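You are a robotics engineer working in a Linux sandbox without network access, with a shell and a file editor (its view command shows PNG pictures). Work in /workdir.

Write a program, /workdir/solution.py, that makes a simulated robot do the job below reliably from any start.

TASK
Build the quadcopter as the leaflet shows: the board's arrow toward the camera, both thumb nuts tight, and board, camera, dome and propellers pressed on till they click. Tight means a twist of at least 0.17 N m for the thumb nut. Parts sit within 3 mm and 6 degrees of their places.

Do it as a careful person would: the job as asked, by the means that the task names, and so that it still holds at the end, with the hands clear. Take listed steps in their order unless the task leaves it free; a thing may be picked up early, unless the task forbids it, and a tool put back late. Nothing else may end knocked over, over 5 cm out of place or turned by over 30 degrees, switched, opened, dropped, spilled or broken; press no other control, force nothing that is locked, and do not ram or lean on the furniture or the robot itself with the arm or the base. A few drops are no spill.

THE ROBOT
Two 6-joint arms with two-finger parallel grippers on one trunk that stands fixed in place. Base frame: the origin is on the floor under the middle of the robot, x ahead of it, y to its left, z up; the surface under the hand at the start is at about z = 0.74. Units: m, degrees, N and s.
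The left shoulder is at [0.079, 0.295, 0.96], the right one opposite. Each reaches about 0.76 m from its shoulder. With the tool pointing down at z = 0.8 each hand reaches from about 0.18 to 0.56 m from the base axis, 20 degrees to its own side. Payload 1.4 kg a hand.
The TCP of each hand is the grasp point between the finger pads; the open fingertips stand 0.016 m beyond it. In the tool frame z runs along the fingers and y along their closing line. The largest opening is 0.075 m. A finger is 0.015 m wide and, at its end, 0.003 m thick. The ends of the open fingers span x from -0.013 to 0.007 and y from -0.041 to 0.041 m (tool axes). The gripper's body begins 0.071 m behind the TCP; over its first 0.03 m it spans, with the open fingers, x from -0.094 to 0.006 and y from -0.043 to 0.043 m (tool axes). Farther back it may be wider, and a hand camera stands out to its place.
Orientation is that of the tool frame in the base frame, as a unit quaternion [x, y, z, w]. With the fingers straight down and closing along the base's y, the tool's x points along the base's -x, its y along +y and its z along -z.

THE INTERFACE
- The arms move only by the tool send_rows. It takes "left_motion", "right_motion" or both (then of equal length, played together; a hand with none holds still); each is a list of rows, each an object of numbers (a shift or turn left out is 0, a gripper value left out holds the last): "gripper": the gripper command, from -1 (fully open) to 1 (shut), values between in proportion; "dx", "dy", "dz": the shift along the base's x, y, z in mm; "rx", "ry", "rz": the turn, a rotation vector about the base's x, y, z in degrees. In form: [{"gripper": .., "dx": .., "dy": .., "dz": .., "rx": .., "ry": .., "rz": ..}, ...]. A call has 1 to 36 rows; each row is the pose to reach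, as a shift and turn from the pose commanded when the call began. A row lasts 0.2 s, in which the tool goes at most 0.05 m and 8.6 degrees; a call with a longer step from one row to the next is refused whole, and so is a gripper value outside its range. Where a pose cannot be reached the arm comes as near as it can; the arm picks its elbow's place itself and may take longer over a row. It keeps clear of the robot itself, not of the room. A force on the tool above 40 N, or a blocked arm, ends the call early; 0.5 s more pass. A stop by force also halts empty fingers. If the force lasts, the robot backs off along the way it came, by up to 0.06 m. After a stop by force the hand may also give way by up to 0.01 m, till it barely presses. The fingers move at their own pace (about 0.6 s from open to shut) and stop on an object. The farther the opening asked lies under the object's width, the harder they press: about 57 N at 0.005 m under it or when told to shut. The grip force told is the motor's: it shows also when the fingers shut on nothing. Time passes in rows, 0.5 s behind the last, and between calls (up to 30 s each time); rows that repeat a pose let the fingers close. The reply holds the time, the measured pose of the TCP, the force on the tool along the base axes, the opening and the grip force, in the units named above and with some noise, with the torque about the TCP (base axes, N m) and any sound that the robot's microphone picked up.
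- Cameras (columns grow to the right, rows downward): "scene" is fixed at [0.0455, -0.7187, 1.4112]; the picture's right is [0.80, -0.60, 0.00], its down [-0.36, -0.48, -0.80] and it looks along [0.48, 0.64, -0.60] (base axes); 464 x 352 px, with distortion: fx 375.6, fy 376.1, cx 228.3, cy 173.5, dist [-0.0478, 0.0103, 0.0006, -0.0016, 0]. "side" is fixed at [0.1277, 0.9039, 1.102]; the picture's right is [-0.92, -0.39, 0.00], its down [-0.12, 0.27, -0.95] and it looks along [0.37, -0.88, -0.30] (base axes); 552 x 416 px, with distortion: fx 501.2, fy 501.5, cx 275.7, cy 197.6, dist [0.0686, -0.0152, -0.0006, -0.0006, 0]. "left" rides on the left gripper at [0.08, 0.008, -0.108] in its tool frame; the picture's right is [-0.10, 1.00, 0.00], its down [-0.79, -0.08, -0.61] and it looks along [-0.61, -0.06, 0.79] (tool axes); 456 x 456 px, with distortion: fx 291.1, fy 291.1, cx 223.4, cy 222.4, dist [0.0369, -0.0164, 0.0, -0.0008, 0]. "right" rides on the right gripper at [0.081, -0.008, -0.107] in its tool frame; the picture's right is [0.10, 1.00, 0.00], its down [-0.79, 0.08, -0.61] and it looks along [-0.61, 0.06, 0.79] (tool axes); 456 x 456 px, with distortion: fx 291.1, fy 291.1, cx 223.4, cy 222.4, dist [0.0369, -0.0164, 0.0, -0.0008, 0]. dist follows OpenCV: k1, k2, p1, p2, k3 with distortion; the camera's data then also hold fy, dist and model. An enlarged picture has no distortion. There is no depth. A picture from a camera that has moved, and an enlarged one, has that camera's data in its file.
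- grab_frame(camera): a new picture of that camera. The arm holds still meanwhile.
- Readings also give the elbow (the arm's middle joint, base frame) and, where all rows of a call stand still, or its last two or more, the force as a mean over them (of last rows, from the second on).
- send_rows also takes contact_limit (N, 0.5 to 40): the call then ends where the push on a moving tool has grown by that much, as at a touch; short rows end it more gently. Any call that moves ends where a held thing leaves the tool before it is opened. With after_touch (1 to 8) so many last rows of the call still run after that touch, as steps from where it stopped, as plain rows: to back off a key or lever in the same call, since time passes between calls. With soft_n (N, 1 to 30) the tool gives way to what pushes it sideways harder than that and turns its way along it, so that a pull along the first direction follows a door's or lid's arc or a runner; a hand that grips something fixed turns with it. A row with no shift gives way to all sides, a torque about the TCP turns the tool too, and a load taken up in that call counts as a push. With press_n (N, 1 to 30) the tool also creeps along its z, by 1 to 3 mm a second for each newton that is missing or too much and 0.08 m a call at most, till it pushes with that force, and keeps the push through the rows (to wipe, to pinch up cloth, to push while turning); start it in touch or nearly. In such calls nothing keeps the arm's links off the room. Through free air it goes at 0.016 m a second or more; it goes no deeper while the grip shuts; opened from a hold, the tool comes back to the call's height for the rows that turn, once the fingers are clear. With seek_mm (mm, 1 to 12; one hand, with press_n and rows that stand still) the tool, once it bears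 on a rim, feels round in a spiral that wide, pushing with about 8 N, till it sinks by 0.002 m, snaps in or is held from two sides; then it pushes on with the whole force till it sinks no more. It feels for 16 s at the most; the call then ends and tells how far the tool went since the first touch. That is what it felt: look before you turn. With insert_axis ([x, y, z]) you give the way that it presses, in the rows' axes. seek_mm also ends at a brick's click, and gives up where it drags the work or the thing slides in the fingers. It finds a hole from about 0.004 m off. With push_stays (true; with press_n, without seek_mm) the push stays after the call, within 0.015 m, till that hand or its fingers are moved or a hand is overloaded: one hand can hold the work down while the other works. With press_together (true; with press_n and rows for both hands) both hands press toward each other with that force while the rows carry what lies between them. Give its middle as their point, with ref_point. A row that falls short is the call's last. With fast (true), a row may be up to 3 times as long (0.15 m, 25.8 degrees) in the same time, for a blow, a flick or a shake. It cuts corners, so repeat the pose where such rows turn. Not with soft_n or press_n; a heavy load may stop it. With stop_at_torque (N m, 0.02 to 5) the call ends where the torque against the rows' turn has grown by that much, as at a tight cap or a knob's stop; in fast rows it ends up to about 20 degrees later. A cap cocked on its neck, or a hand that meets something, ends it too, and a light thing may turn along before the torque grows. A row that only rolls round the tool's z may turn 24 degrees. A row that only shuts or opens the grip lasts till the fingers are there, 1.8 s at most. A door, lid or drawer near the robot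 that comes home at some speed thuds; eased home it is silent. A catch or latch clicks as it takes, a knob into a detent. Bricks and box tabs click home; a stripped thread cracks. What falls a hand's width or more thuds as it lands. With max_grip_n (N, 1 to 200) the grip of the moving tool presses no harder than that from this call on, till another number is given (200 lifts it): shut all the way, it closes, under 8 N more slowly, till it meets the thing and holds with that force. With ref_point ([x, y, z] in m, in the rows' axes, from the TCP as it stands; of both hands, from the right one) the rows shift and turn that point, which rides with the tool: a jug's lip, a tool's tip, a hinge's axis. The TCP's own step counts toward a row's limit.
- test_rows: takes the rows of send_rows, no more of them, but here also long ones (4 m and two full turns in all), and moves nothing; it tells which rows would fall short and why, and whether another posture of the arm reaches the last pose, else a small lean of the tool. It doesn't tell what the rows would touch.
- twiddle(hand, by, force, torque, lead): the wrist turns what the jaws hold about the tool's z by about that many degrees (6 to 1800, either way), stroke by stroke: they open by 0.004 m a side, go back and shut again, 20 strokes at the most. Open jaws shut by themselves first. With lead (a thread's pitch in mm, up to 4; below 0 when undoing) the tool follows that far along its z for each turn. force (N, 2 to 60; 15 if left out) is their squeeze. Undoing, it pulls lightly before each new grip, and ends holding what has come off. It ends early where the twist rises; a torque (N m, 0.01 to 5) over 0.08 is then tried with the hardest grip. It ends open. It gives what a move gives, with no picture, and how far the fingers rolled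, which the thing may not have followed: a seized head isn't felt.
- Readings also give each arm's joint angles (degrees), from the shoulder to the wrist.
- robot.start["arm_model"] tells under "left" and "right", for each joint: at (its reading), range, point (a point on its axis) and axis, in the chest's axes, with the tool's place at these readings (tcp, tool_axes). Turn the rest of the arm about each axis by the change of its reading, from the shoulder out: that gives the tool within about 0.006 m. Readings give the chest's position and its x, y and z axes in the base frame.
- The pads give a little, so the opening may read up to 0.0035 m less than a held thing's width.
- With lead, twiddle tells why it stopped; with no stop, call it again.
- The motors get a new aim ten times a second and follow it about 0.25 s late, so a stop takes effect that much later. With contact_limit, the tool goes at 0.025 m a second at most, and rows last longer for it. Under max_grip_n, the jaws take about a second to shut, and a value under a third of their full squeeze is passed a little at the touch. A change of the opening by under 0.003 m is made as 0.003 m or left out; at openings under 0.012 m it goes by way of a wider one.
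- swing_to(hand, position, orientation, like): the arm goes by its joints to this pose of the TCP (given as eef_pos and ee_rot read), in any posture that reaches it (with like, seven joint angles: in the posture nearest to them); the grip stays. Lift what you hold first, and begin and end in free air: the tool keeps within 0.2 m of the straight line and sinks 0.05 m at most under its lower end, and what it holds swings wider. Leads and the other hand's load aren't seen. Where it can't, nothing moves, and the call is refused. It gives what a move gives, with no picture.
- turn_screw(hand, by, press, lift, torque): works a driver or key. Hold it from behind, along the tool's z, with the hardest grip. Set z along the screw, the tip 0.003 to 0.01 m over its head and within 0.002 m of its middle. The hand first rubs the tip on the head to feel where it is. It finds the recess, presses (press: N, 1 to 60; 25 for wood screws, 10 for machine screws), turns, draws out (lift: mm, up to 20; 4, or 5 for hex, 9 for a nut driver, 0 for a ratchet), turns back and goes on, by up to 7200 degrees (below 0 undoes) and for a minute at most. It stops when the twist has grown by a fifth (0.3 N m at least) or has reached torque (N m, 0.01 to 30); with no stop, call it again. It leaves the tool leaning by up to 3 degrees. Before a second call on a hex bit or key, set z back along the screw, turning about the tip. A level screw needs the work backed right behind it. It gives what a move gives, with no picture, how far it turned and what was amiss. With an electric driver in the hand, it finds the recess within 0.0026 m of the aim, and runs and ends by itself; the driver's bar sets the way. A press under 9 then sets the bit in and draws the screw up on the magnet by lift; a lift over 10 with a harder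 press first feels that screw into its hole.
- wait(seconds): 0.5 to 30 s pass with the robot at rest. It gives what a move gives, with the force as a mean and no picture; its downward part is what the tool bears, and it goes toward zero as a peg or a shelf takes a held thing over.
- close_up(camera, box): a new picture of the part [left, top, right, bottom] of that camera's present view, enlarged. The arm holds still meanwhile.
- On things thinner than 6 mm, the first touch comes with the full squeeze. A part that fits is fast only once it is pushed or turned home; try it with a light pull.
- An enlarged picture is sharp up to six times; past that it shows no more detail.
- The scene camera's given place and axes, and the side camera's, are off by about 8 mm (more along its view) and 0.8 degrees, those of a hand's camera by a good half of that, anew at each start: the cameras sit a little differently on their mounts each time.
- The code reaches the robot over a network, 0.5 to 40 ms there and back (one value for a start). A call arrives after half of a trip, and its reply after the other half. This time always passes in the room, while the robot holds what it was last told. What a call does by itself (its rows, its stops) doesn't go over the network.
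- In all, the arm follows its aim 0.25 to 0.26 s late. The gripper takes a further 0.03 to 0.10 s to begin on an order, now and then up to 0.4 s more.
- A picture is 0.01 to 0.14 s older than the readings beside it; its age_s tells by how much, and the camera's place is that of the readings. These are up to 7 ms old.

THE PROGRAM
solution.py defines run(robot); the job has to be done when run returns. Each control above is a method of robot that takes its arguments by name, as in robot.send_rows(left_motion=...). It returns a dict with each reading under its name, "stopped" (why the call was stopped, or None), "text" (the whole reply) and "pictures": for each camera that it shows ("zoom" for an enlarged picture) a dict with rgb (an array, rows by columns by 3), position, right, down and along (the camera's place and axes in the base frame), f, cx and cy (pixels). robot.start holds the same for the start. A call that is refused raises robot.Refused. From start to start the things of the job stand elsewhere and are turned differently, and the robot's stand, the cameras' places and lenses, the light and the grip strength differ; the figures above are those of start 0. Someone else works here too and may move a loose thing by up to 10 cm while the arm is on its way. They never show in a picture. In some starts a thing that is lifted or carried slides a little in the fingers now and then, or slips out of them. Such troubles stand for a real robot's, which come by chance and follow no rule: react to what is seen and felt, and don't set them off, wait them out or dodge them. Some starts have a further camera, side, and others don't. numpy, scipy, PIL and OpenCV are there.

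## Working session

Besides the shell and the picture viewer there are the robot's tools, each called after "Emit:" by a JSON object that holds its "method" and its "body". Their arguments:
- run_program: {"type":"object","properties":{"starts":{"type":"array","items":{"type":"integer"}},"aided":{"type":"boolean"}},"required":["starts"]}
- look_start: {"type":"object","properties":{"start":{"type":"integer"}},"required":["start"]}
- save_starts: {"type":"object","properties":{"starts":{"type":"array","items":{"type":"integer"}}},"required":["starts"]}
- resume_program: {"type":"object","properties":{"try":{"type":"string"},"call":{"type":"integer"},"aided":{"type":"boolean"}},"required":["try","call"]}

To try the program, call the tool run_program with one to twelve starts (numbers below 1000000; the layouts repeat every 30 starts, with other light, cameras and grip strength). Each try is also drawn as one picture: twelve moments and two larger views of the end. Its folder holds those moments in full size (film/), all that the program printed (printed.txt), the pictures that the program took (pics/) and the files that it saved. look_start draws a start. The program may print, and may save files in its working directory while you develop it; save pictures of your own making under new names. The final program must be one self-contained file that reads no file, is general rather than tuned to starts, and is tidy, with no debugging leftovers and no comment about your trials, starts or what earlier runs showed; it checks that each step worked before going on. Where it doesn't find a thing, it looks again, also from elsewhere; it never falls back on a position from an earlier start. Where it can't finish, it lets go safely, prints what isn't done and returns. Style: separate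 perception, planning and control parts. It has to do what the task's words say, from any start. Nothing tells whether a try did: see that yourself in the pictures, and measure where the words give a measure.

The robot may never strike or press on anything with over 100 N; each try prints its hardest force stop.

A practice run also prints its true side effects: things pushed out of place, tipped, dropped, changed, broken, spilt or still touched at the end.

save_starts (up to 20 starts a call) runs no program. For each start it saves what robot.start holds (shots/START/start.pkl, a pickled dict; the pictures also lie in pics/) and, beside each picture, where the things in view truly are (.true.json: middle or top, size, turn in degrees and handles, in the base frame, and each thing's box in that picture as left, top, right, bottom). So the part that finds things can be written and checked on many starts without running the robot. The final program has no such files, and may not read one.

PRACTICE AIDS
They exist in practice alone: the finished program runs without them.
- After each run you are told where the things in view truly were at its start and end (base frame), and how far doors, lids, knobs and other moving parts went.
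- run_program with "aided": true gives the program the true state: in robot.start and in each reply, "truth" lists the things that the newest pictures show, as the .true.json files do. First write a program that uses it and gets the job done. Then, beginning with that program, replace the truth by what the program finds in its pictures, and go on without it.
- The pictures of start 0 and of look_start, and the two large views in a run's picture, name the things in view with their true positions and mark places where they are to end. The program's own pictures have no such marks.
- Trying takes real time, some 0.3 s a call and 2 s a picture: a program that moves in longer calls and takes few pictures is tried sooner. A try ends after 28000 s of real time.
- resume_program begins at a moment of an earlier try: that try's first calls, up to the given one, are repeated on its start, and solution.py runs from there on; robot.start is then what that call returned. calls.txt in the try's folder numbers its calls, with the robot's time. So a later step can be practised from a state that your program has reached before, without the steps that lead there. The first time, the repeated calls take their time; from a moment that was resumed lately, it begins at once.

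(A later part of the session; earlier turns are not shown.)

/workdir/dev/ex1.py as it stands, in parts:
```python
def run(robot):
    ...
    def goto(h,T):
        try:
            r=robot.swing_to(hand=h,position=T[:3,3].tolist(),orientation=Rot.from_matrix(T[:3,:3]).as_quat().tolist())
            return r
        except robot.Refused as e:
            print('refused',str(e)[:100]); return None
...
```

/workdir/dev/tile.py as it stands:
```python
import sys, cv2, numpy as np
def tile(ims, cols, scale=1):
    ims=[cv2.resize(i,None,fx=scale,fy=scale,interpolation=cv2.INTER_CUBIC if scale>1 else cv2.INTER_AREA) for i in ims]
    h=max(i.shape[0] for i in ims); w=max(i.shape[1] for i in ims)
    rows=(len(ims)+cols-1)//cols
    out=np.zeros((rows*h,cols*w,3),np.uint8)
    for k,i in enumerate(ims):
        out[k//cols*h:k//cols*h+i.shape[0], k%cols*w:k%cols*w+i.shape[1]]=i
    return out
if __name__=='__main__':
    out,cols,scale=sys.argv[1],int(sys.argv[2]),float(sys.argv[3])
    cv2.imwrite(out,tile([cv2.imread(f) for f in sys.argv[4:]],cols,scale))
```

View /workdir/v/a.png

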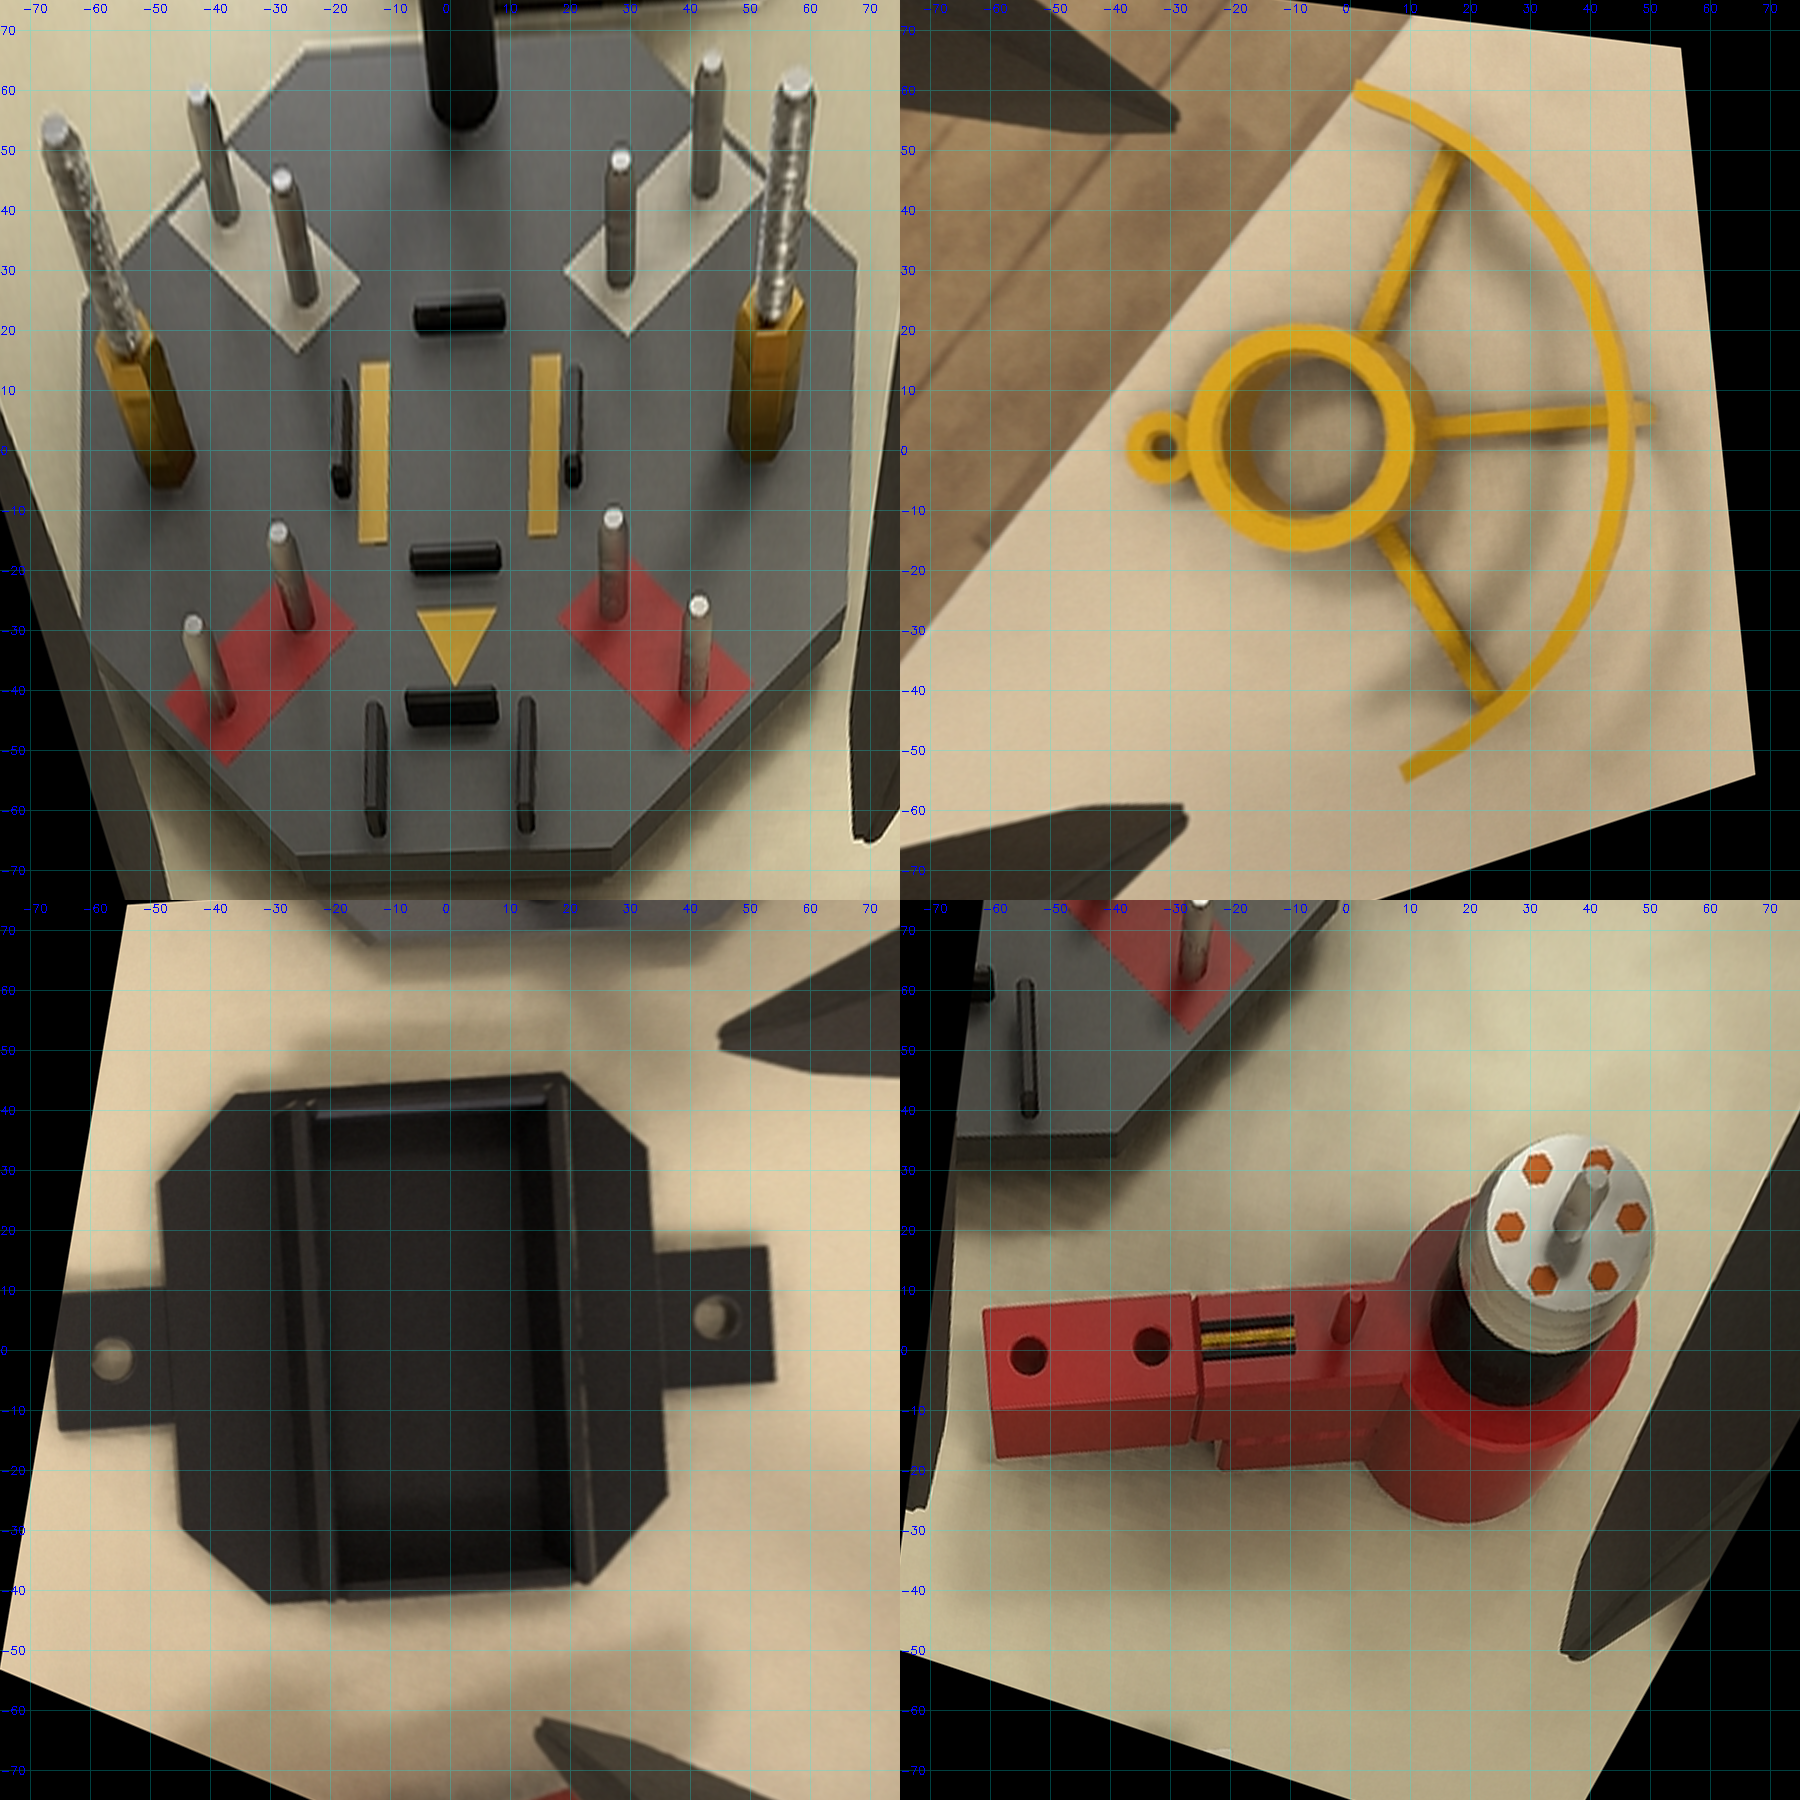

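```bash
cd /workdir; mkdir -p src; cat > src/a_geom.py <<'E'
"""Builds the kit quadcopter as its leaflet shows.

Perception: every part has a solid model whose edges are fitted to the hand cameras' pictures.
Planning:   chooses where to build, which hand and grip to use, and where to set things aside.
Control:    closes the loop on the readings and on the fitted poses, and checks every step.
"""
import itertools
import math

import cv2
import numpy as np
from scipy.spatial.transform import Rotation

# ======================================================================================
# Geometry
# ======================================================================================

MM = 1e-3
DEG = math.pi / 180


def pose(rotation=None, position=(0, 0, 0)):
    T = np.eye(4)
    if rotation is not None:
        T[:3, :3] = rotation
    T[:3, 3] = position
    return T


def inv(T):
    return pose(T[:3, :3].T, -T[:3, :3].T @ T[:3, 3])


def apply(T, points):
    return np.asarray(points, float) @ T[:3, :3].T + T[:3, 3]


def turn(vector):
    return cv2.Rodrigues(np.asarray(vector, float))[0]


def turn_of(R):
    return Rotation.from_matrix(R).as_rotvec()


def rx(degrees):
    return turn([degrees * DEG, 0, 0])


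def ry(degrees):
    return turn([0, degrees * DEG, 0])


def rz(degrees):
    return turn([0, 0, degrees * DEG])


def place(x=0.0, y=0.0, z=0.0, yaw=0.0):
    return pose(rz(yaw), (x, y, z))


def yaw_of(T):
    return math.degrees(math.atan2(T[1, 0] - T[0, 1], T[0, 0] + T[1, 1]))


def tilt_of(T):
    return math.degrees(math.acos(np.clip(T[2, 2], -1, 1)))


def wrap(degrees, period=360.0):
    return (degrees + period / 2) % period - period / 2


def twist(step):
    """The pose that a shift and a rotation vector make."""
    return pose(turn(step[3:]), step[:3])


def twist_of(T):
    return np.r_[T[:3, 3], turn_of(T[:3, :3])]


def skew(v):
    return np.array([[0, -v[2], v[1]], [v[2], 0, -v[0]], [-v[1], v[0], 0]])


def adjoint(T):
    """Carries a small twist from the frame T into the frame that T is given in."""
    R = T[:3, :3]
    return np.block([[R, skew(T[:3, 3]) @ R], [np.zeros((3, 3)), R]])


def spread(shift_mm, turn_deg):
    """Covariance of a twist from its standard deviations (one for all axes, or three)."""
    return np.diag(np.r_[np.ones(3) * shift_mm * MM, np.ones(3) * turn_deg * DEG] ** 2)


def unit(v):
    v = np.asarray(v, float)
    return v / (np.linalg.norm(v, axis=-1, keepdims=True) + 1e-12)


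def length(v):
    return float(np.linalg.norm(v))


E
cat > src/b_solid.py <<'E'
# ======================================================================================
# Perception: solid models
# ======================================================================================

# Colours as a share of the table top's red, green and blue.
COLOURS = {
    'table': (0.95, 0.95, 0.95), 'white': (1.0, 1.01, 1.1), 'steel': (0.7, 0.72, 0.8), 'grey': (0.37, 0.4, 0.47),
    'black': (0.17, 0.17, 0.2), 'gripper': (0.25, 0.25, 0.28), 'hole': (0.3, 0.2, 0.22), 'red': (0.8, 0.22, 0.27),
    'orange': (1.05, 0.52, 0.23), 'yellow': (0.95, 0.75, 0.2), 'brass': (0.6, 0.45, 0.15), 'green': (0.18, 0.45, 0.23),
    'teal': (0.2, 0.58, 0.72), 'blue': (0.2, 0.4, 0.87), 'purple': (0.5, 0.3, 0.87),
}
# Brightness and two amplified colour differences.
TO_FEATURE = np.array([[1 / 3, 1 / 3, 1 / 3], [1.2, -1.2, 0], [0.6, 0.6, -1.2]], np.float32)


class Solid:
    """A convex body, given as stacked rings of corners in mm, each counter-clockwise.

    Its edges are 'all' to be seen, only those 'round' its axis, only its 'outline', only its 'top' ring, or 'none'.
    """

    def __init__(self, rings, colour, edges='all'):
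        self.rings = np.asarray(rings, float)
        self.colour, self.edges = colour, edges

    def moved(self, T):
        return Solid(apply(T, self.rings * MM) / MM, self.colour, self.edges)

    def turned(self, yaw):
        return self.moved(place(yaw=yaw))


def prism(outline, z0, z1, colour, edges='all'):
    return Solid([[(x, y, z) for x, y in outline] for z in (z0, z1)], colour, edges)


def rectangle(x0, x1, y0, y1):
    return [(x0, y0), (x1, y0), (x1, y1), (x0, y1)]


def cut_rectangle(a, b, cut):
    return [(-a + cut, -b), (a - cut, -b), (a, -b + cut), (a, b - cut), (a - cut, b), (-a + cut, b), (-a, b - cut),
            (-a, -b + cut)]


def circle(x, y, radius, corners=20, phase=0.0):
    angles = phase * DEG + np.arange(corners) * 2 * math.pi / corners
    return np.c_[x + radius * np.cos(angles), y + radius * np.sin(angles)]


def box(x0, x1, y0, y1, z0, z1, colour, edges='all'):
    return prism(rectangle(x0, x1, y0, y1), z0, z1, colour, edges)


def lathe(x, y, profile, colour, corners=20, edges='round'):
    return Solid([np.c_[circle(x, y, r, corners), np.full(corners, z)] for r, z in profile], colour, edges)


def patch(outline, z, colour):
    return prism(outline, z - 0.05, z + 0.05, colour, 'top')


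def bow(x, inner, outer, start, end, z0, z1, colour, pieces):
    """A ring, or a piece of one, as a row of convex wedges."""
    a = np.linspace(start, end, pieces + 1) * DEG
    ends = [[(x + r * math.cos(t), r * math.sin(t)) for r in (inner, outer)] for t in a]
    return [prism([p[0], p[1], q[1], q[0]], z0, z1, colour) for p, q in zip(ends, ends[1:])]


class Model:
    """Solids joined into one rigid body, with its faces and edges in flat arrays (m)."""

    def __init__(self, solids):
        self.solids = solids
        corners, normals, offsets, edges, owner = [], [], [], [], []
        self.first_corner, self.first_face = [0], [0]
        for index, solid in enumerate(solids):
            rings = solid.rings * MM
            normal, anchor = self._faces(rings)
            rows = self._edges(rings.shape[0], rings.shape[1], solid.edges)
            edges.append(rows + [self.first_corner[-1]] * 2 + [0] * 0 if False else
                         rows + np.array([self.first_corner[-1]] * 2 + [self.first_face[-1]] * 2 + [0]))
            owner.append(np.full(len(rows), index))
            corners.append(rings.reshape(-1, 3))
            normals.append(normal)
            offsets.append(np.sum(normal * anchor, axis=1))
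            self.first_corner.append(self.first_corner[-1] + len(corners[-1]))
            self.first_face.append(self.first_face[-1] + len(normal))
        self.corners, self.normals = np.vstack(corners), np.vstack(normals)
        self.offsets, self.edges, self.owner = np.concatenate(offsets), np.vstack(edges), np.concatenate(owner)
        self.first_corner, self.first_face = np.array(self.first_corner), np.array(self.first_face)
        self.features = np.array([COLOURS[s.colour] for s in solids]) @ TO_FEATURE.T
        bend = np.sum(self.normals[self.edges[:, 2]] * self.normals[self.edges[:, 3]], axis=1)
        self.crease = (self.edges[:, 4] > 0) & (bend < 0.9)

    @staticmethod
    def _faces(rings):
        after = np.roll(rings, -1, axis=1)
        sides = np.cross(after[1:] - rings[:-1], rings[1:] - after[:-1]).reshape(-1, 3)
        middles = ((rings[:-1] + rings[1:] + after[:-1] + after[1:]) / 4).reshape(-1, 3)
        bottom, top = (np.cross(rings[k] - rings[k, 0], after[k] - rings[k, 0]).sum(axis=0) for k in (0, -1))
        normals = np.vstack([sides, -bottom, top])
        return (normals / np.linalg.norm(normals, axis=1, keepdims=True),
                np.vstack([middles, rings[0].mean(axis=0), rings[-1].mean(axis=0)]))

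    @staticmethod
    def _edges(levels, n, kind):
        """Rows of: two corners, the two faces that meet there, and whether that may show as a crease."""
        rows, bottom = [], (levels - 1) * n
        for k in {'none': [], 'top': [levels - 1]}.get(kind, range(levels)):
            for i in range(n):
                below = bottom if k == 0 else (k - 1) * n + i
                above = bottom + 1 if k == levels - 1 else k * n + i
                rows.append((k * n + i, k * n + (i + 1) % n, below, above, kind != 'outline'))
                if k < levels - 1:
                    rows.append((k * n + i, (k + 1) * n + i, k * n + (i - 1) % n, k * n + i, kind == 'all'))
        return np.array(rows, int).reshape(-1, 5)

    def cast(self, T, rays):
        """Depth, solid and normal of what rays (x, y at depth 1) meet; T is the model's pose in the camera."""
        depth, solid, normal = np.full(len(rays), np.inf), np.full(len(rays), -1), np.zeros((len(rays), 3))
        seen = apply(T, self.corners)
        flat = seen[:, :2] / np.maximum(seen[:, 2:], 0.005)
        low, high = np.minimum.reduceat(flat, self.first_corner[:-1]), np.maximum.reduceat(flat, self.first_corner[:-1])
        x, y = rays[:, :1], rays[:, 1:]
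        ray, body = np.nonzero((x >= low[:, 0]) & (x <= high[:, 0]) & (y >= low[:, 1]) & (y <= high[:, 1]))
        if not len(ray):
            return depth, solid, normal
        normals = self.normals @ T[:3, :3].T
        offsets = self.offsets + normals @ T[:3, 3]
        counts = np.diff(self.first_face)[body]
        starts = np.cumsum(counts) - counts
        face = np.arange(counts.sum()) + np.repeat(self.first_face[body] - starts, counts)
        which = np.repeat(ray, counts)
        slope = normals[face, 0] * rays[which, 0] + normals[face, 1] * rays[which, 1] + normals[face, 2] + 1e-15
        t = offsets[face] / slope
        entering = np.where(slope < 0, t, -np.inf)
        enter = np.maximum.reduceat(entering, starts)
        leave = np.minimum.reduceat(np.where(slope > 0, t, np.inf), starts)
        through = np.maximum.reduceat(np.where(entering == np.repeat(enter, counts), face, -1), starts)
        hits = np.nonzero((enter < leave) & (enter > 0))[0]
        hits = hits[np.argsort(-enter[hits])]
        depth[ray[hits]], solid[ray[hits]], normal[ray[hits]] = enter[hits], body[hits], normals[through[hits]]
        return depth, solid, normal


def cast_all(bodies, rays):
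    """Depth, body, colour features and normal of what each ray meets first among (model, pose) pairs."""
    depth, body, normal = np.full(len(rays), 9.0), np.full(len(rays), -1), np.zeros((len(rays), 3))
    feature = np.tile(TO_FEATURE @ COLOURS['table'], (len(rays), 1))
    for index, (model, T) in enumerate(bodies):
        d, solid, n = model.cast(T, rays)
        nearer = d < depth
        depth[nearer], body[nearer], normal[nearer] = d[nearer], index, n[nearer]
        feature[nearer] = model.features[solid[nearer]]
    return depth, body, feature, normal


E
python3 - <<'E'
s=open('/workdir/src/b_solid.py').read()
s=s.replace("""            edges.append(rows + [self.first_corner[-1]] * 2 + [0] * 0 if False else
                         rows + np.array([self.first_corner[-1]] * 2 + [self.first_face[-1]] * 2 + [0]))
""","""            edges.append(rows + np.array([self.first_corner[-1]] * 2 + [self.first_face[-1]] * 2 + [0]))
""")
open('/workdir/src/b_solid.py','w').write(s)
E
cat > src/d_fit.py <<'E'
# ======================================================================================
# Perception: fitting models to pictures
# ======================================================================================


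class View:
    """A picture without distortion, as brightness and colour relative to the table top."""

    def __init__(self, picture, white):
        rgb = picture['rgb']
        self.f, self.centre = float(picture['f']), np.array([picture['cx'], picture['cy']], float)
        self.size = np.array(rgb.shape[1::-1])
        if np.any(picture.get('dist', 0)):
            lens = np.array([[self.f, 0, self.centre[0]], [0, picture['fy'], self.centre[1]], [0, 0, 1]])
            ideal = np.array([[self.f, 0, self.centre[0]], [0, self.f, self.centre[1]], [0, 0, 1]])
            maps = cv2.initUndistortRectifyMap(lens, np.asarray(picture['dist'], float), None, ideal,
                                               tuple(self.size), cv2.CV_32FC1)
            rgb = cv2.remap(rgb, *maps, cv2.INTER_CUBIC, borderMode=cv2.BORDER_REPLICATE)
        self.rgb = rgb.astype(np.float32) / np.asarray(white, np.float32)
        self.features = self.rgb @ TO_FEATURE.T
        self._smooth, self._fields = {}, {}

    def pixels(self, points):
        return points[..., :2] / np.maximum(points[..., 2:], 0.005) * self.f + self.centre

    def rays(self, pixels):
        return (np.asarray(pixels, float) - self.centre) / self.f

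    def holds(self, pixels, margin=0.0):
        return np.all((pixels >= margin) & (pixels <= self.size - 1 - margin), axis=-1)

    def smooth(self, sigma):
        if sigma not in self._smooth:
            self._smooth[sigma] = cv2.GaussianBlur(self.features, (0, 0), sigma)
        return self._smooth[sigma]

    def field(self, shrink):
        """Softly normalised gradients of the shrunk picture: along x, along y, and by doubled angle."""
        if shrink not in self._fields:
            image = self.smooth(0.3 + 0.7 * shrink)[::shrink, ::shrink]
            gx, gy = (cv2.Sobel(image, cv2.CV_32F, a, 1 - a) / 8 / (image[..., :1] + 0.25) for a in (1, 0))
            xx, yy, xy = (gx * gx).sum(axis=2), (gy * gy).sum(axis=2), (gx * gy).sum(axis=2)
            scale = np.sqrt(xx + yy + 0.02 ** 2)
            self._fields[shrink] = (gx / scale[..., None], gy / scale[..., None],
                                    np.dstack([xx - yy, 2 * xy]) / (scale ** 2)[..., None])
        return self._fields[shrink]


class Outline:
    """Points on the edges of a model that a view should show, with the change of colour expected across each."""

    def __init__(self, view, model, T, others=(), spacing=5.0, margin=2.0):
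        seen = apply(T, model.corners)
        facing = model.normals @ inv(T)[:3, 3] > model.offsets
        a, b = facing[model.edges[:, 2]], facing[model.edges[:, 3]]
        edge = np.nonzero(((a != b) | (a & b & model.crease)) & (seen[model.edges[:, :2], 2].min(axis=1) > 0.02))[0]
        ends = view.pixels(seen[model.edges[edge, :2]])
        spans = np.linalg.norm(ends[:, 1] - ends[:, 0], axis=1)
        total = np.r_[0, np.cumsum(spans)]
        at = np.arange(spacing / 2, total[-1], spacing)
        k = np.searchsorted(total, at) - 1
        share = ((at - total[k]) / spans[k])[:, None]
        along = (ends[k, 1] - ends[k, 0]) / spans[k, None]
        normals, edge = np.c_[-along[:, 1], along[:, 0]], edge[k]
        points = model.corners[model.edges[edge, 0]] * (1 - share) + model.corners[model.edges[edge, 1]] * share
        seen = apply(T, points)
        pixels = view.pixels(seen)
        keep = np.nonzero(view.holds(pixels, margin))[0]
        n, own = len(keep), seen[keep, 2]
        sides = np.vstack([pixels[keep] - 1.2 * normals[keep], pixels[keep] + 1.2 * normals[keep]])
        depth, body, feature, normal = cast_all([(model, T), *others], view.rays(sides))
        slack = 0.6 * MM + 4 * own / view.f
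        near = np.minimum(depth[:n], depth[n:])
        change = feature[n:] - feature[:n]
        contrast = np.linalg.norm(change, axis=1)
        shaped = (np.sum(normal[:n] * normal[n:], axis=1) < 0.88) | (np.abs(depth[:n] - depth[n:]) > 2 * slack)
        shown = ((np.abs(near - own) < slack) & (np.where(depth[:n] < depth[n:], body[:n], body[n:]) == 0)
                 & ((contrast > 0.05) | shaped))
        keep, contrast, change = keep[shown], contrast[shown], change[shown]
        self.points, self.normals, self.edge, self.share = points[keep], normals[keep], edge[keep], share[keep]
        self.signed = contrast > 0.4
        self.change = unit(change) * self.signed[:, None]
        self.weights = np.where(self.signed, 1.0, 0.4)

    def __len__(self):
        return len(self.points)

    def slopes(self, view, T):
        """How far each point moves across its edge (pixels) for a twist of the model in its own frame."""
        seen = apply(T, self.points)
        across = np.c_[self.normals, -np.sum(self.normals * seen[:, :2], axis=1) / seen[:, 2]] * view.f / seen[:, 2:]
        across = across @ T[:3, :3]
        return np.c_[across, np.cross(self.points, across)]

    def search(self, view, T, reach, most=3):
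        """Offsets (pixels) and strengths of the likeliest edges that lie across each point."""
        sigma = 0.8 if reach < 9 else 1.2
        steps = np.arange(-math.ceil(reach) - 2, math.ceil(reach) + 3, dtype=np.float32)
        pixels = view.pixels(apply(T, self.points))
        lines = pixels[:, None] + steps[None, :, None] * self.normals[:, None]
        along = np.c_[self.normals[:, 1], -self.normals[:, 0]][:, None]
        profile = sum(cv2.remap(view.smooth(sigma), (lines + k * along).astype(np.float32), None, cv2.INTER_LINEAR,
                                borderMode=cv2.BORDER_REPLICATE) for k in (-1.5, 0, 1.5)) / 3
        slope = (profile[:, 2:] - profile[:, :-2]) / 2
        rise = np.where(self.signed[:, None], np.einsum('nkc,nc->nk', slope, self.change), np.linalg.norm(slope, axis=2))
        left, middle, right = rise[:, :-2], rise[:, 1:-1], rise[:, 2:]
        strength = np.where((middle > left) & (middle >= right), np.maximum(middle, 0), 0) / (profile[:, 2:-2, 0] + 0.25)
        offsets = steps[2:-2] + 0.5 * (left - right) / np.minimum(left - 2 * middle + right, -1e-9)
        best = np.argsort(-strength, axis=1)[:, :most]
        strength = np.take_along_axis(strength, best, axis=1)
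        half = np.where(self.signed, 0.045, 0.018)[:, None]
        return (np.where(strength > 0, np.take_along_axis(offsets, best, axis=1), 0.0),
                strength ** 2 / (strength ** 2 + half ** 2))

    def correlate(self, view, T, shrink, reach):
        """How well the outline matches the view at each shift of up to reach pixels, in steps of shrink."""
        r = int(math.ceil(reach / shrink))
        spots = np.rint(view.pixels(apply(T, self.points)) / shrink).astype(int)
        low = spots.min(axis=0)
        w, h = spots.max(axis=0) - low + 1
        nx, ny = self.normals[:, :1], self.normals[:, 1:]
        plain = (self.weights * ~self.signed)[:, None]
        scores = 0
        for field, values in zip(view.field(shrink), (self.change * nx, self.change * ny,
                                                      np.c_[nx * nx - ny * ny, 2 * nx * ny] * plain)):
            template = np.zeros((h, w, values.shape[1]), np.float32)
            np.add.at(template, (spots[:, 1] - low[1], spots[:, 0] - low[0]), values)
            shift = np.float32([[1, 0, r - low[0]], [0, 1, r - low[1]]])
            window = cv2.warpAffine(field, shift, (int(w + 2 * r), int(h + 2 * r)), flags=cv2.INTER_NEAREST)
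            scores = scores + cv2.matchTemplate(window, template, cv2.TM_CCORR)
        return scores / self.weights.sum()


class Fit:
    """A model's pose in the camera, its covariance, the share of its edges that were found and their number."""

    def __init__(self, T, covariance, score=0.0, count=0.0):
        self.T, self.covariance, self.score, self.count = T, covariance, score, count


def refine(views, model, T, covariance, others=(), reaches=(12, 6, 3), prior=None):
    """Moves the model until its edges lie on those of the views, which share one camera pose."""
    prior, stiffness = T if prior is None else prior, np.linalg.inv(covariance)
    fit = Fit(T, covariance)
    for reach in reaches:
        found = []
        for view in views:
            outline = Outline(view, model, T, others, spacing=6.0 if reach > 4 else 4.0)
            if len(outline):
                found.append((outline.slopes(view, T), *outline.search(view, T, reach), outline.weights))
        if not found:
            return Fit(T, covariance)
        slopes, offsets, strengths, weights = (np.concatenate(column) for column in zip(*found))
        away, step = twist_of(inv(prior) @ T), np.zeros(6)
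        trust = min(0.5, 60 / weights.sum())
        for sigma in np.geomspace(0.6 * reach, max(0.7, 0.12 * reach), 9):
            misses = offsets - (slopes @ step)[:, None]
            likely = strengths * np.exp(-0.5 * (misses / sigma) ** 2)
            belief = likely / (likely.sum(axis=1, keepdims=True) + 0.15) * weights[:, None] * trust / min(sigma, 2) ** 2
            normal = (slopes * belief.sum(axis=1, keepdims=True)).T @ slopes + stiffness
            step = np.linalg.solve(normal, slopes.T @ (belief * offsets).sum(axis=1) - stiffness @ away)
        T = T @ twist(step)
        misses = offsets - (slopes @ step)[:, None]
        matched = (strengths * np.exp(-0.5 * (misses / 1.5) ** 2)).max(axis=1)
        fit = Fit(T, np.linalg.inv(normal), float(weights @ matched / weights.sum()), float(weights.sum()))
    return fit


def shift_into_place(view, model, T, others, reach, yaws=(0,)):
    """Tries the model's yaws at all shifts of up to reach pixels; gives the best pose and its score."""
    shrink = int(np.clip(round(reach / 22), 1, 4))
    best = (T, -1.0)
    for yaw in yaws:
        turned = T @ place(yaw=yaw)
        outline = Outline(view, model, turned, others, spacing=2.0 + 1.5 * shrink)
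        if len(outline) < 8:
            continue
        scores = outline.correlate(view, turned, shrink, reach)
        row, column = np.unravel_index(np.argmax(scores), scores.shape)
        if scores[row, column] > best[1]:
            middle = apply(turned, outline.points).mean(axis=0)
            goal = view.pixels(middle) + (np.array([column, row]) - len(scores) // 2) * shrink
            swing = pose(turn(np.cross(unit(middle), unit(np.r_[view.rays(goal), 1]))))
            best = (swing @ turned, float(scores[row, column]))
    return best


E
cat > dev/pm.py <<'E'
# parametric models for dimension fitting (dev only)
import sys, json, os
for f in ('a_geom','b_solid','d_fit'): exec(open(f'/workdir/src/{f}.py').read())
from types import SimpleNamespace as NS
def tab(x0,x1,y0,y1,z0,z1,c='black',ch=0.7):
    return Solid([[(x,y,z) for x,y in rectangle(x0+d,x1-d,y0+d,y1-d)] for d,z in((0,z0),(0,z1-ch),(ch,z1))],c,'outline')
def hub(p):
    t=p.t; S=[prism(cut_rectangle(68,68,68-p.e),0,t,'grey')]
    for yaw,c in((45,'white'),(135,'white'),(225,'red'),(315,'red')):
        G=[patch(rectangle(p.p0,p.p1,-p.pw,p.pw),t,c)]
        for r in(p.g0,p.g1): G.append(lathe(r,0,[(p.gr,t),(p.gr,p.gh0),(p.gr1,p.gh)],'steel',12,'outline'))
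        S+=[s.turned(yaw) for s in G]
    for s in(-1,1):
        S.append(lathe(s*p.sx,0,[(p.hr,t),(p.hr,p.hh)],'brass',6,'all').moved(place(s*p.sx*MM,0,0,p.hph)@place(-s*p.sx*MM)))
        S.append(lathe(s*p.sx,0,[(p.sr,p.hh),(p.sr,p.sh0),(p.sr1,p.sh)],'steel',12,'outline'))
        S.append(patch(rectangle(s*p.yx-p.yw,s*p.yx+p.yw,-p.yl,p.yl),t,'yellow'))
        S.append(tab(s*p.cx-p.cw,s*p.cx+p.cw,-p.cy1,-p.cy0,t,p.ch))
    S+=[tab(p.b0,p.b1,-p.bl,p.bl,t,p.bh).turned(a) for a in(0,90,180,270)]
    S.append(tab(-p.dl,p.dl,-p.d1,-p.d0,t,p.ch))
    S.append(patch([(-p.aw,-p.a0),(0,-p.a1),(p.aw,-p.a0)],t,'yellow'))
    S.append(lathe(0,p.my,[(p.mr,t),(p.mr,p.mh0),(p.mr1,p.mh)],'black',16,'outline'))
    S.append(lathe(0,p.my,[(p.nr,p.mh),(p.nr,p.nh0),(p.nr1,p.nh)],'steel',12,'outline'))
    return S
def arm(p,c='red'):
    S=[lathe(0,0,[(p.R,0),(p.R,p.H0),(p.R1,p.H)],c,24),box(-p.x0,-p.x1,-p.w,p.w,p.z0,p.z1,c),box(-p.x1,-15,-p.w2,p.w2,p.z0,p.z2,c),box(-p.f0,-15,-p.fw,p.fw,0,p.z0,c)]
    S+=[patch(circle(-x,0,p.hr,16),p.z1,'hole') for x in(p.h0,p.h1)]
    S.append(lathe(-p.gx,0,[(p.gr,p.z2),(p.gr,p.gh0),(p.gr1,p.gh)],c,12,'outline'))
    S.append(box(-p.w0,-p.w1,-p.ww,p.ww,p.z2,p.wh,'black','outline')); S.append(patch(rectangle(-p.w0,-p.w1,-p.wy,p.wy),p.wh,'yellow'))
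    S.append(lathe(0,0,[(p.br,p.H),(p.br,p.bh)],'black',24))
    S.append(lathe(0,0,[(p.sr,p.bh),(p.sr,p.sh0),(p.sr1,p.sh)],'steel',24))
    S+=[patch(circle(p.dx,0,p.dr,6,p.dp2),p.sh,'orange').turned(a+p.dp).moved(place(*(rz(a+p.dp)@[p.dx*MM,0,0]),-a-p.dp)@place(*(rz(a+p.dp)@[-p.dx*MM,0,0]))) for a in range(0,360,60)]
    S.append(lathe(0,0,[(p.nr,p.sh),(p.nr,p.nh0),(p.nr1,p.nh)],'steel',12,'outline'))
    return S
def guard(p):
    S=bow(0,p.ri,p.ro,0,360,0,p.h,'yellow',20)+bow(-p.ex,p.ei,p.eo,0,360,0,p.eh,'yellow',12)+bow(0,p.ai,p.ao,-p.aa,p.aa,p.az0,p.az1,'yellow',14)
    for a in(-p.sa,0,p.sa): S+=[box(p.ro-1,p.po,-p.sw,p.sw,0,p.sh,'yellow').turned(a),box(p.pi,p.po,-p.pw,p.pw,p.sh,p.az0,'yellow').turned(a)]
    return S
def plate(p):
    S=[prism(cut_rectangle(p.a,p.b,p.c),0,p.t,'black')]
    for a in(0,180):
        S+=[s.turned(a) for s in(box(p.a,p.e,-p.ew,p.ew,0,p.et,'black'),patch(circle(p.hx,0,p.hr,16),p.et,'steel'),box(p.wi,p.wo,-p.lo,p.lo,p.t,p.h,'black'),box(-p.wi,p.wi,p.li,p.lo,p.t,p.h,'black'))]
    return S
def battery(p):
    c=p.c
    return [Solid([[(x,y,z) for x,y in cut_rectangle(p.a-d,p.b-d,c if d==0 else c/4)] for d,z in((c,0),(0,c),(0,p.h-c),(c,p.h))],'teal','outline'),patch(rectangle(-p.la,p.la,-p.lb,p.lb),p.h,'white')]
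def board(p):
    S=[box(-p.a,p.a,-p.a,p.a,p.z0,p.z1,'green')]+[box(s*p.rx-p.rw,s*p.rx+p.rw,-p.rl,p.rl,0,p.z0,'black') for s in(-1,1)]
    S+=[box(-p.c,p.c,p.cy-p.c,p.cy+p.c,p.z1,p.ch,'black'),prism([(-p.aw,-p.a0),(0,-p.a1),(p.aw,-p.a0)],p.z1,p.ah,'yellow')]
    return S
def camera(p):
    c=p.c
    S=[Solid([[(x,y,z) for x,y in cut_rectangle(p.a-d,p.b-d,c if d==0 else 0.02)] for d,z in((c,0),(0,c),(0,p.h-c),(c,p.h))],'red')]
    S.append(lathe(0,0,[(p.lr,p.b),(p.lr,p.l0),(p.lr1,p.l1)],'black',16).moved(pose(rx(90),(0,0,p.lz*MM))))
    return S
def nut(p):
    return [lathe(0,0,[(p.r0,0),(p.r0,p.z0)],'purple',20),lathe(0,0,[(p.r,p.z0),(p.r,p.h)],'purple',24),patch(circle(0,0,p.dr,16),p.h,'black')]
def dome(p):
    return [lathe(0,0,[(p.r,0),(p.r,p.z0),(p.r1,p.h)],'white',24)]
def prop(p,c='blue'):
    S=[lathe(0,0,[(p.r,0),(p.r,p.z0),(p.r1,p.h)],c,20)]
    pitch=p.pitch if c=='blue' else -p.pitch
    rings=[[(p.w*math.sin(u)*math.cos(v),p.t*math.sin(u)*math.sin(v),p.c-p.l*math.cos(u)) for v in np.arange(8)*math.pi/4] for u in np.linspace(.12,math.pi-.12,9)]
    B=Solid(rings,c,'outline').moved(pose(rx(pitch)@ry(90)@rz(90),(0,0,p.bz*MM)))
    return S+[B,B.turned(180)]
P0=dict(
 hub=dict(t=5,e=28.17,p0=34,p1=65,pw=7.5,g0=39,g1=60,gr=2.5,gh0=14,gr1=1.5,gh=16,sx=52,hr=5.7,hh=19,hph=30,sr=3,sh0=37,sr1=2,sh=39,yx=14.5,yw=2.5,yl=15.5,cx=12.8,cw=1.3,cy0=46,cy1=64,ch=9,b0=18.5,b1=21,bl=7.5,bh=8,dl=8,d0=43,d1=45.5,aw=6.5,a0=26.5,a1=39,my=58,mr=5.5,mh0=59,mr1=4.5,mh=60,nr=3,nh0=65,nr1=2,nh=67),
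 arm=dict(R=20.3,H0=18,R1=19.5,H=19,x0=85.5,x1=50,w=8.5,z0=6,z1=18,w2=8.2,z2=18,f0=44,fw=7,hr=3,h0=78,h1=57,gx=25,gr=2.2,gh0=24,gr1=1.3,gh=26,w0=49.5,w1=34,ww=3.6,wh=18.8,wy=1.2,br=13.5,bh=33,sr=14.2,sh0=40,sr1=12.5,sh=42,dx=9,dr=2.5,dp=0,dp2=0,nr=2.5,nh0=49.5,nr1=1.5,nh=51),
 guard=dict(ri=14.8,ro=19.5,h=12,ex=25,ei=2.8,eo=6.2,eh=5,ai=55,ao=59,aa=70,az0=22,az1=28,sa=55,sw=2,sh=4,pi=55,po=59,pw=2),
 plate=dict(a=43,b=44,c=14.5,t=3,e=62,ew=12,et=3,hx=52,hr=3.6,wi=19.5,wo=22.5,li=38,lo=41,h=17),
 battery=dict(a=18,b=37,h=30,c=2,la=16,lb=7),
 board=dict(a=18,z0=7,z1=8.6,rx=14.5,rw=3,rl=18,c=4.5,cy=0,ch=10,aw=6.5,a0=7,a1=17.5,ah=9.5),
 camera=dict(a=11,b=8,h=22,c=1.8,lr=7,l0=16,lr1=6,l1=17,lz=12),
 nut=dict(r0=6,z0=8,r=10.5,h=19,dr=4),
 dome=dict(r=15,z0=10,r1=10.5,h=13),
 prop=dict(r=6.5,z0=14,r1=4.5,h=16,pitch=15,w=8.5,t=1.2,c=27.5,l=22.5,bz=7),
)
BUILD=dict(hub=hub,arm=arm,guard=guard,plate=plate,battery=battery,board=board,camera=camera,nut=nut,dome=dome,prop=prop)
PAR={k:dict(v) for k,v in P0.items()}
if os.path.exists('/workdir/dev/par.json'):
    for k,v in json.load(open('/workdir/dev/par.json')).items(): PAR[k].update({a:b for a,b in v.items() if a in PAR[k]})
def make(kind,colour=None,par=None):
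    p=NS(**(par or PAR[kind]))
    return Model(BUILD[kind](p,colour) if colour else BUILD[kind](p))
def campose(p):
    R=np.array([p['right'],p['down'],p['along']],float).T
    u,s,vt=np.linalg.svd(R); return pose(u@vt,p['position'])
def overlay(view,items,scale=2,flip=True):
    im=np.clip(view.rgb*np.array([190,185,170]),0,255).astype(np.uint8)[:,:,::-1]
    im=cv2.resize(im,None,fx=scale,fy=scale,interpolation=cv2.INTER_CUBIC)
    for k,(m,T) in enumerate(items):
        o=Outline(view,m,T,[x for j,x in enumerate(items) if j!=k],spacing=5/scale)
        for q,s in zip(view.pixels(apply(T,o.points)),o.signed):
            x,y=((q+.5)*scale-.5).round().astype(int); im[y:y+1+(scale>1.4),x:x+1+(scale>1.4)]=(0,255,0) if s else (255,0,255)
    return im[::-1,::-1].copy() if flip else im
E
cat > dev/t1.py <<'E'
import sys; sys.path.insert(0,'/workdir/dev')
from pm import *
from tile import tile
import pickle,time
log=pickle.load(open('/workdir/runs/006_start0/log.pkl','rb'))
W={'left':(200,188,150),'right':(215,190,155)}
def org(c,yaw,off=0): return place(c[0],c[1],.74,yaw)@place(off)
OB={'hub':('hub',None,org((.515,.034),179)),'red':('arm','red',org((.459,.146),-178,.0325)),'white':('arm','white',org((.481,.264),92,.0325)),'guard':('guard',None,org((.621,.267),89,-.015)),'guard2':('guard',None,org((.454,-.354),132,-.015)),'plate':('plate',None,org((.49,-.1),0)),'battery':('battery',None,org((.295,.305),24)),'board':('board',None,org((.372,.31),150)),'blue':('prop','blue',org((.364,.382),175)),'orange':('prop','orange',org((.442,.426),1)),'cam':('camera',None,org((.372,.19),0)),'nut':('nut',None,org((.345,.115),0)),'dome':('dome',None,org((.612,.175),0))}
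ims=[]
for i in eval(sys.argv[1]):
    e=log[i]; n=e['name']+('2' if e['name']=='guard' and e['h']=='right' else '')
    k,c,Tw=OB[n]; m=make(k,c); v=View(e['zoom'] or e['full'],W[e['h']])
    T=inv(campose(e['full']))@Tw; t0=time.time()
    T,s=shift_into_place(v,m,T,[],v.f*.1,yaws=range(-180,180,10) if k in('camera',) else (-4,0,4))
    A=adjoint(inv(T)); cov=A@spread(6,1)@A.T+spread([5,5,2],[1,1,5])
    f=refine([v],m,T,cov,reaches=(16,10,6,4))
    print(i,n,round(s,2),round(f.score,2),round(time.time()-t0,2))
    ims.append(overlay(v,[(m,f.T)],1.4))
cv2.imwrite('/workdir/v/a.png',tile(ims,3))
E
python3 dev/t1.py "[38,20,48,41,2,4,26,29,10]"
```

```text
38 hub 0.48 0.61 0.28
20 red 0.69 0.51 0.18
48 guard2 0.68 0.54 0.18
41 plate 0.76 0.58 0.17
2 battery 0.89 0.81 0.14
4 board 0.8 0.65 0.16
26 cam 0.62 0.52 1.39
29 nut 0.53 0.63 0.14
10 blue 0.68 0.31 0.11
```

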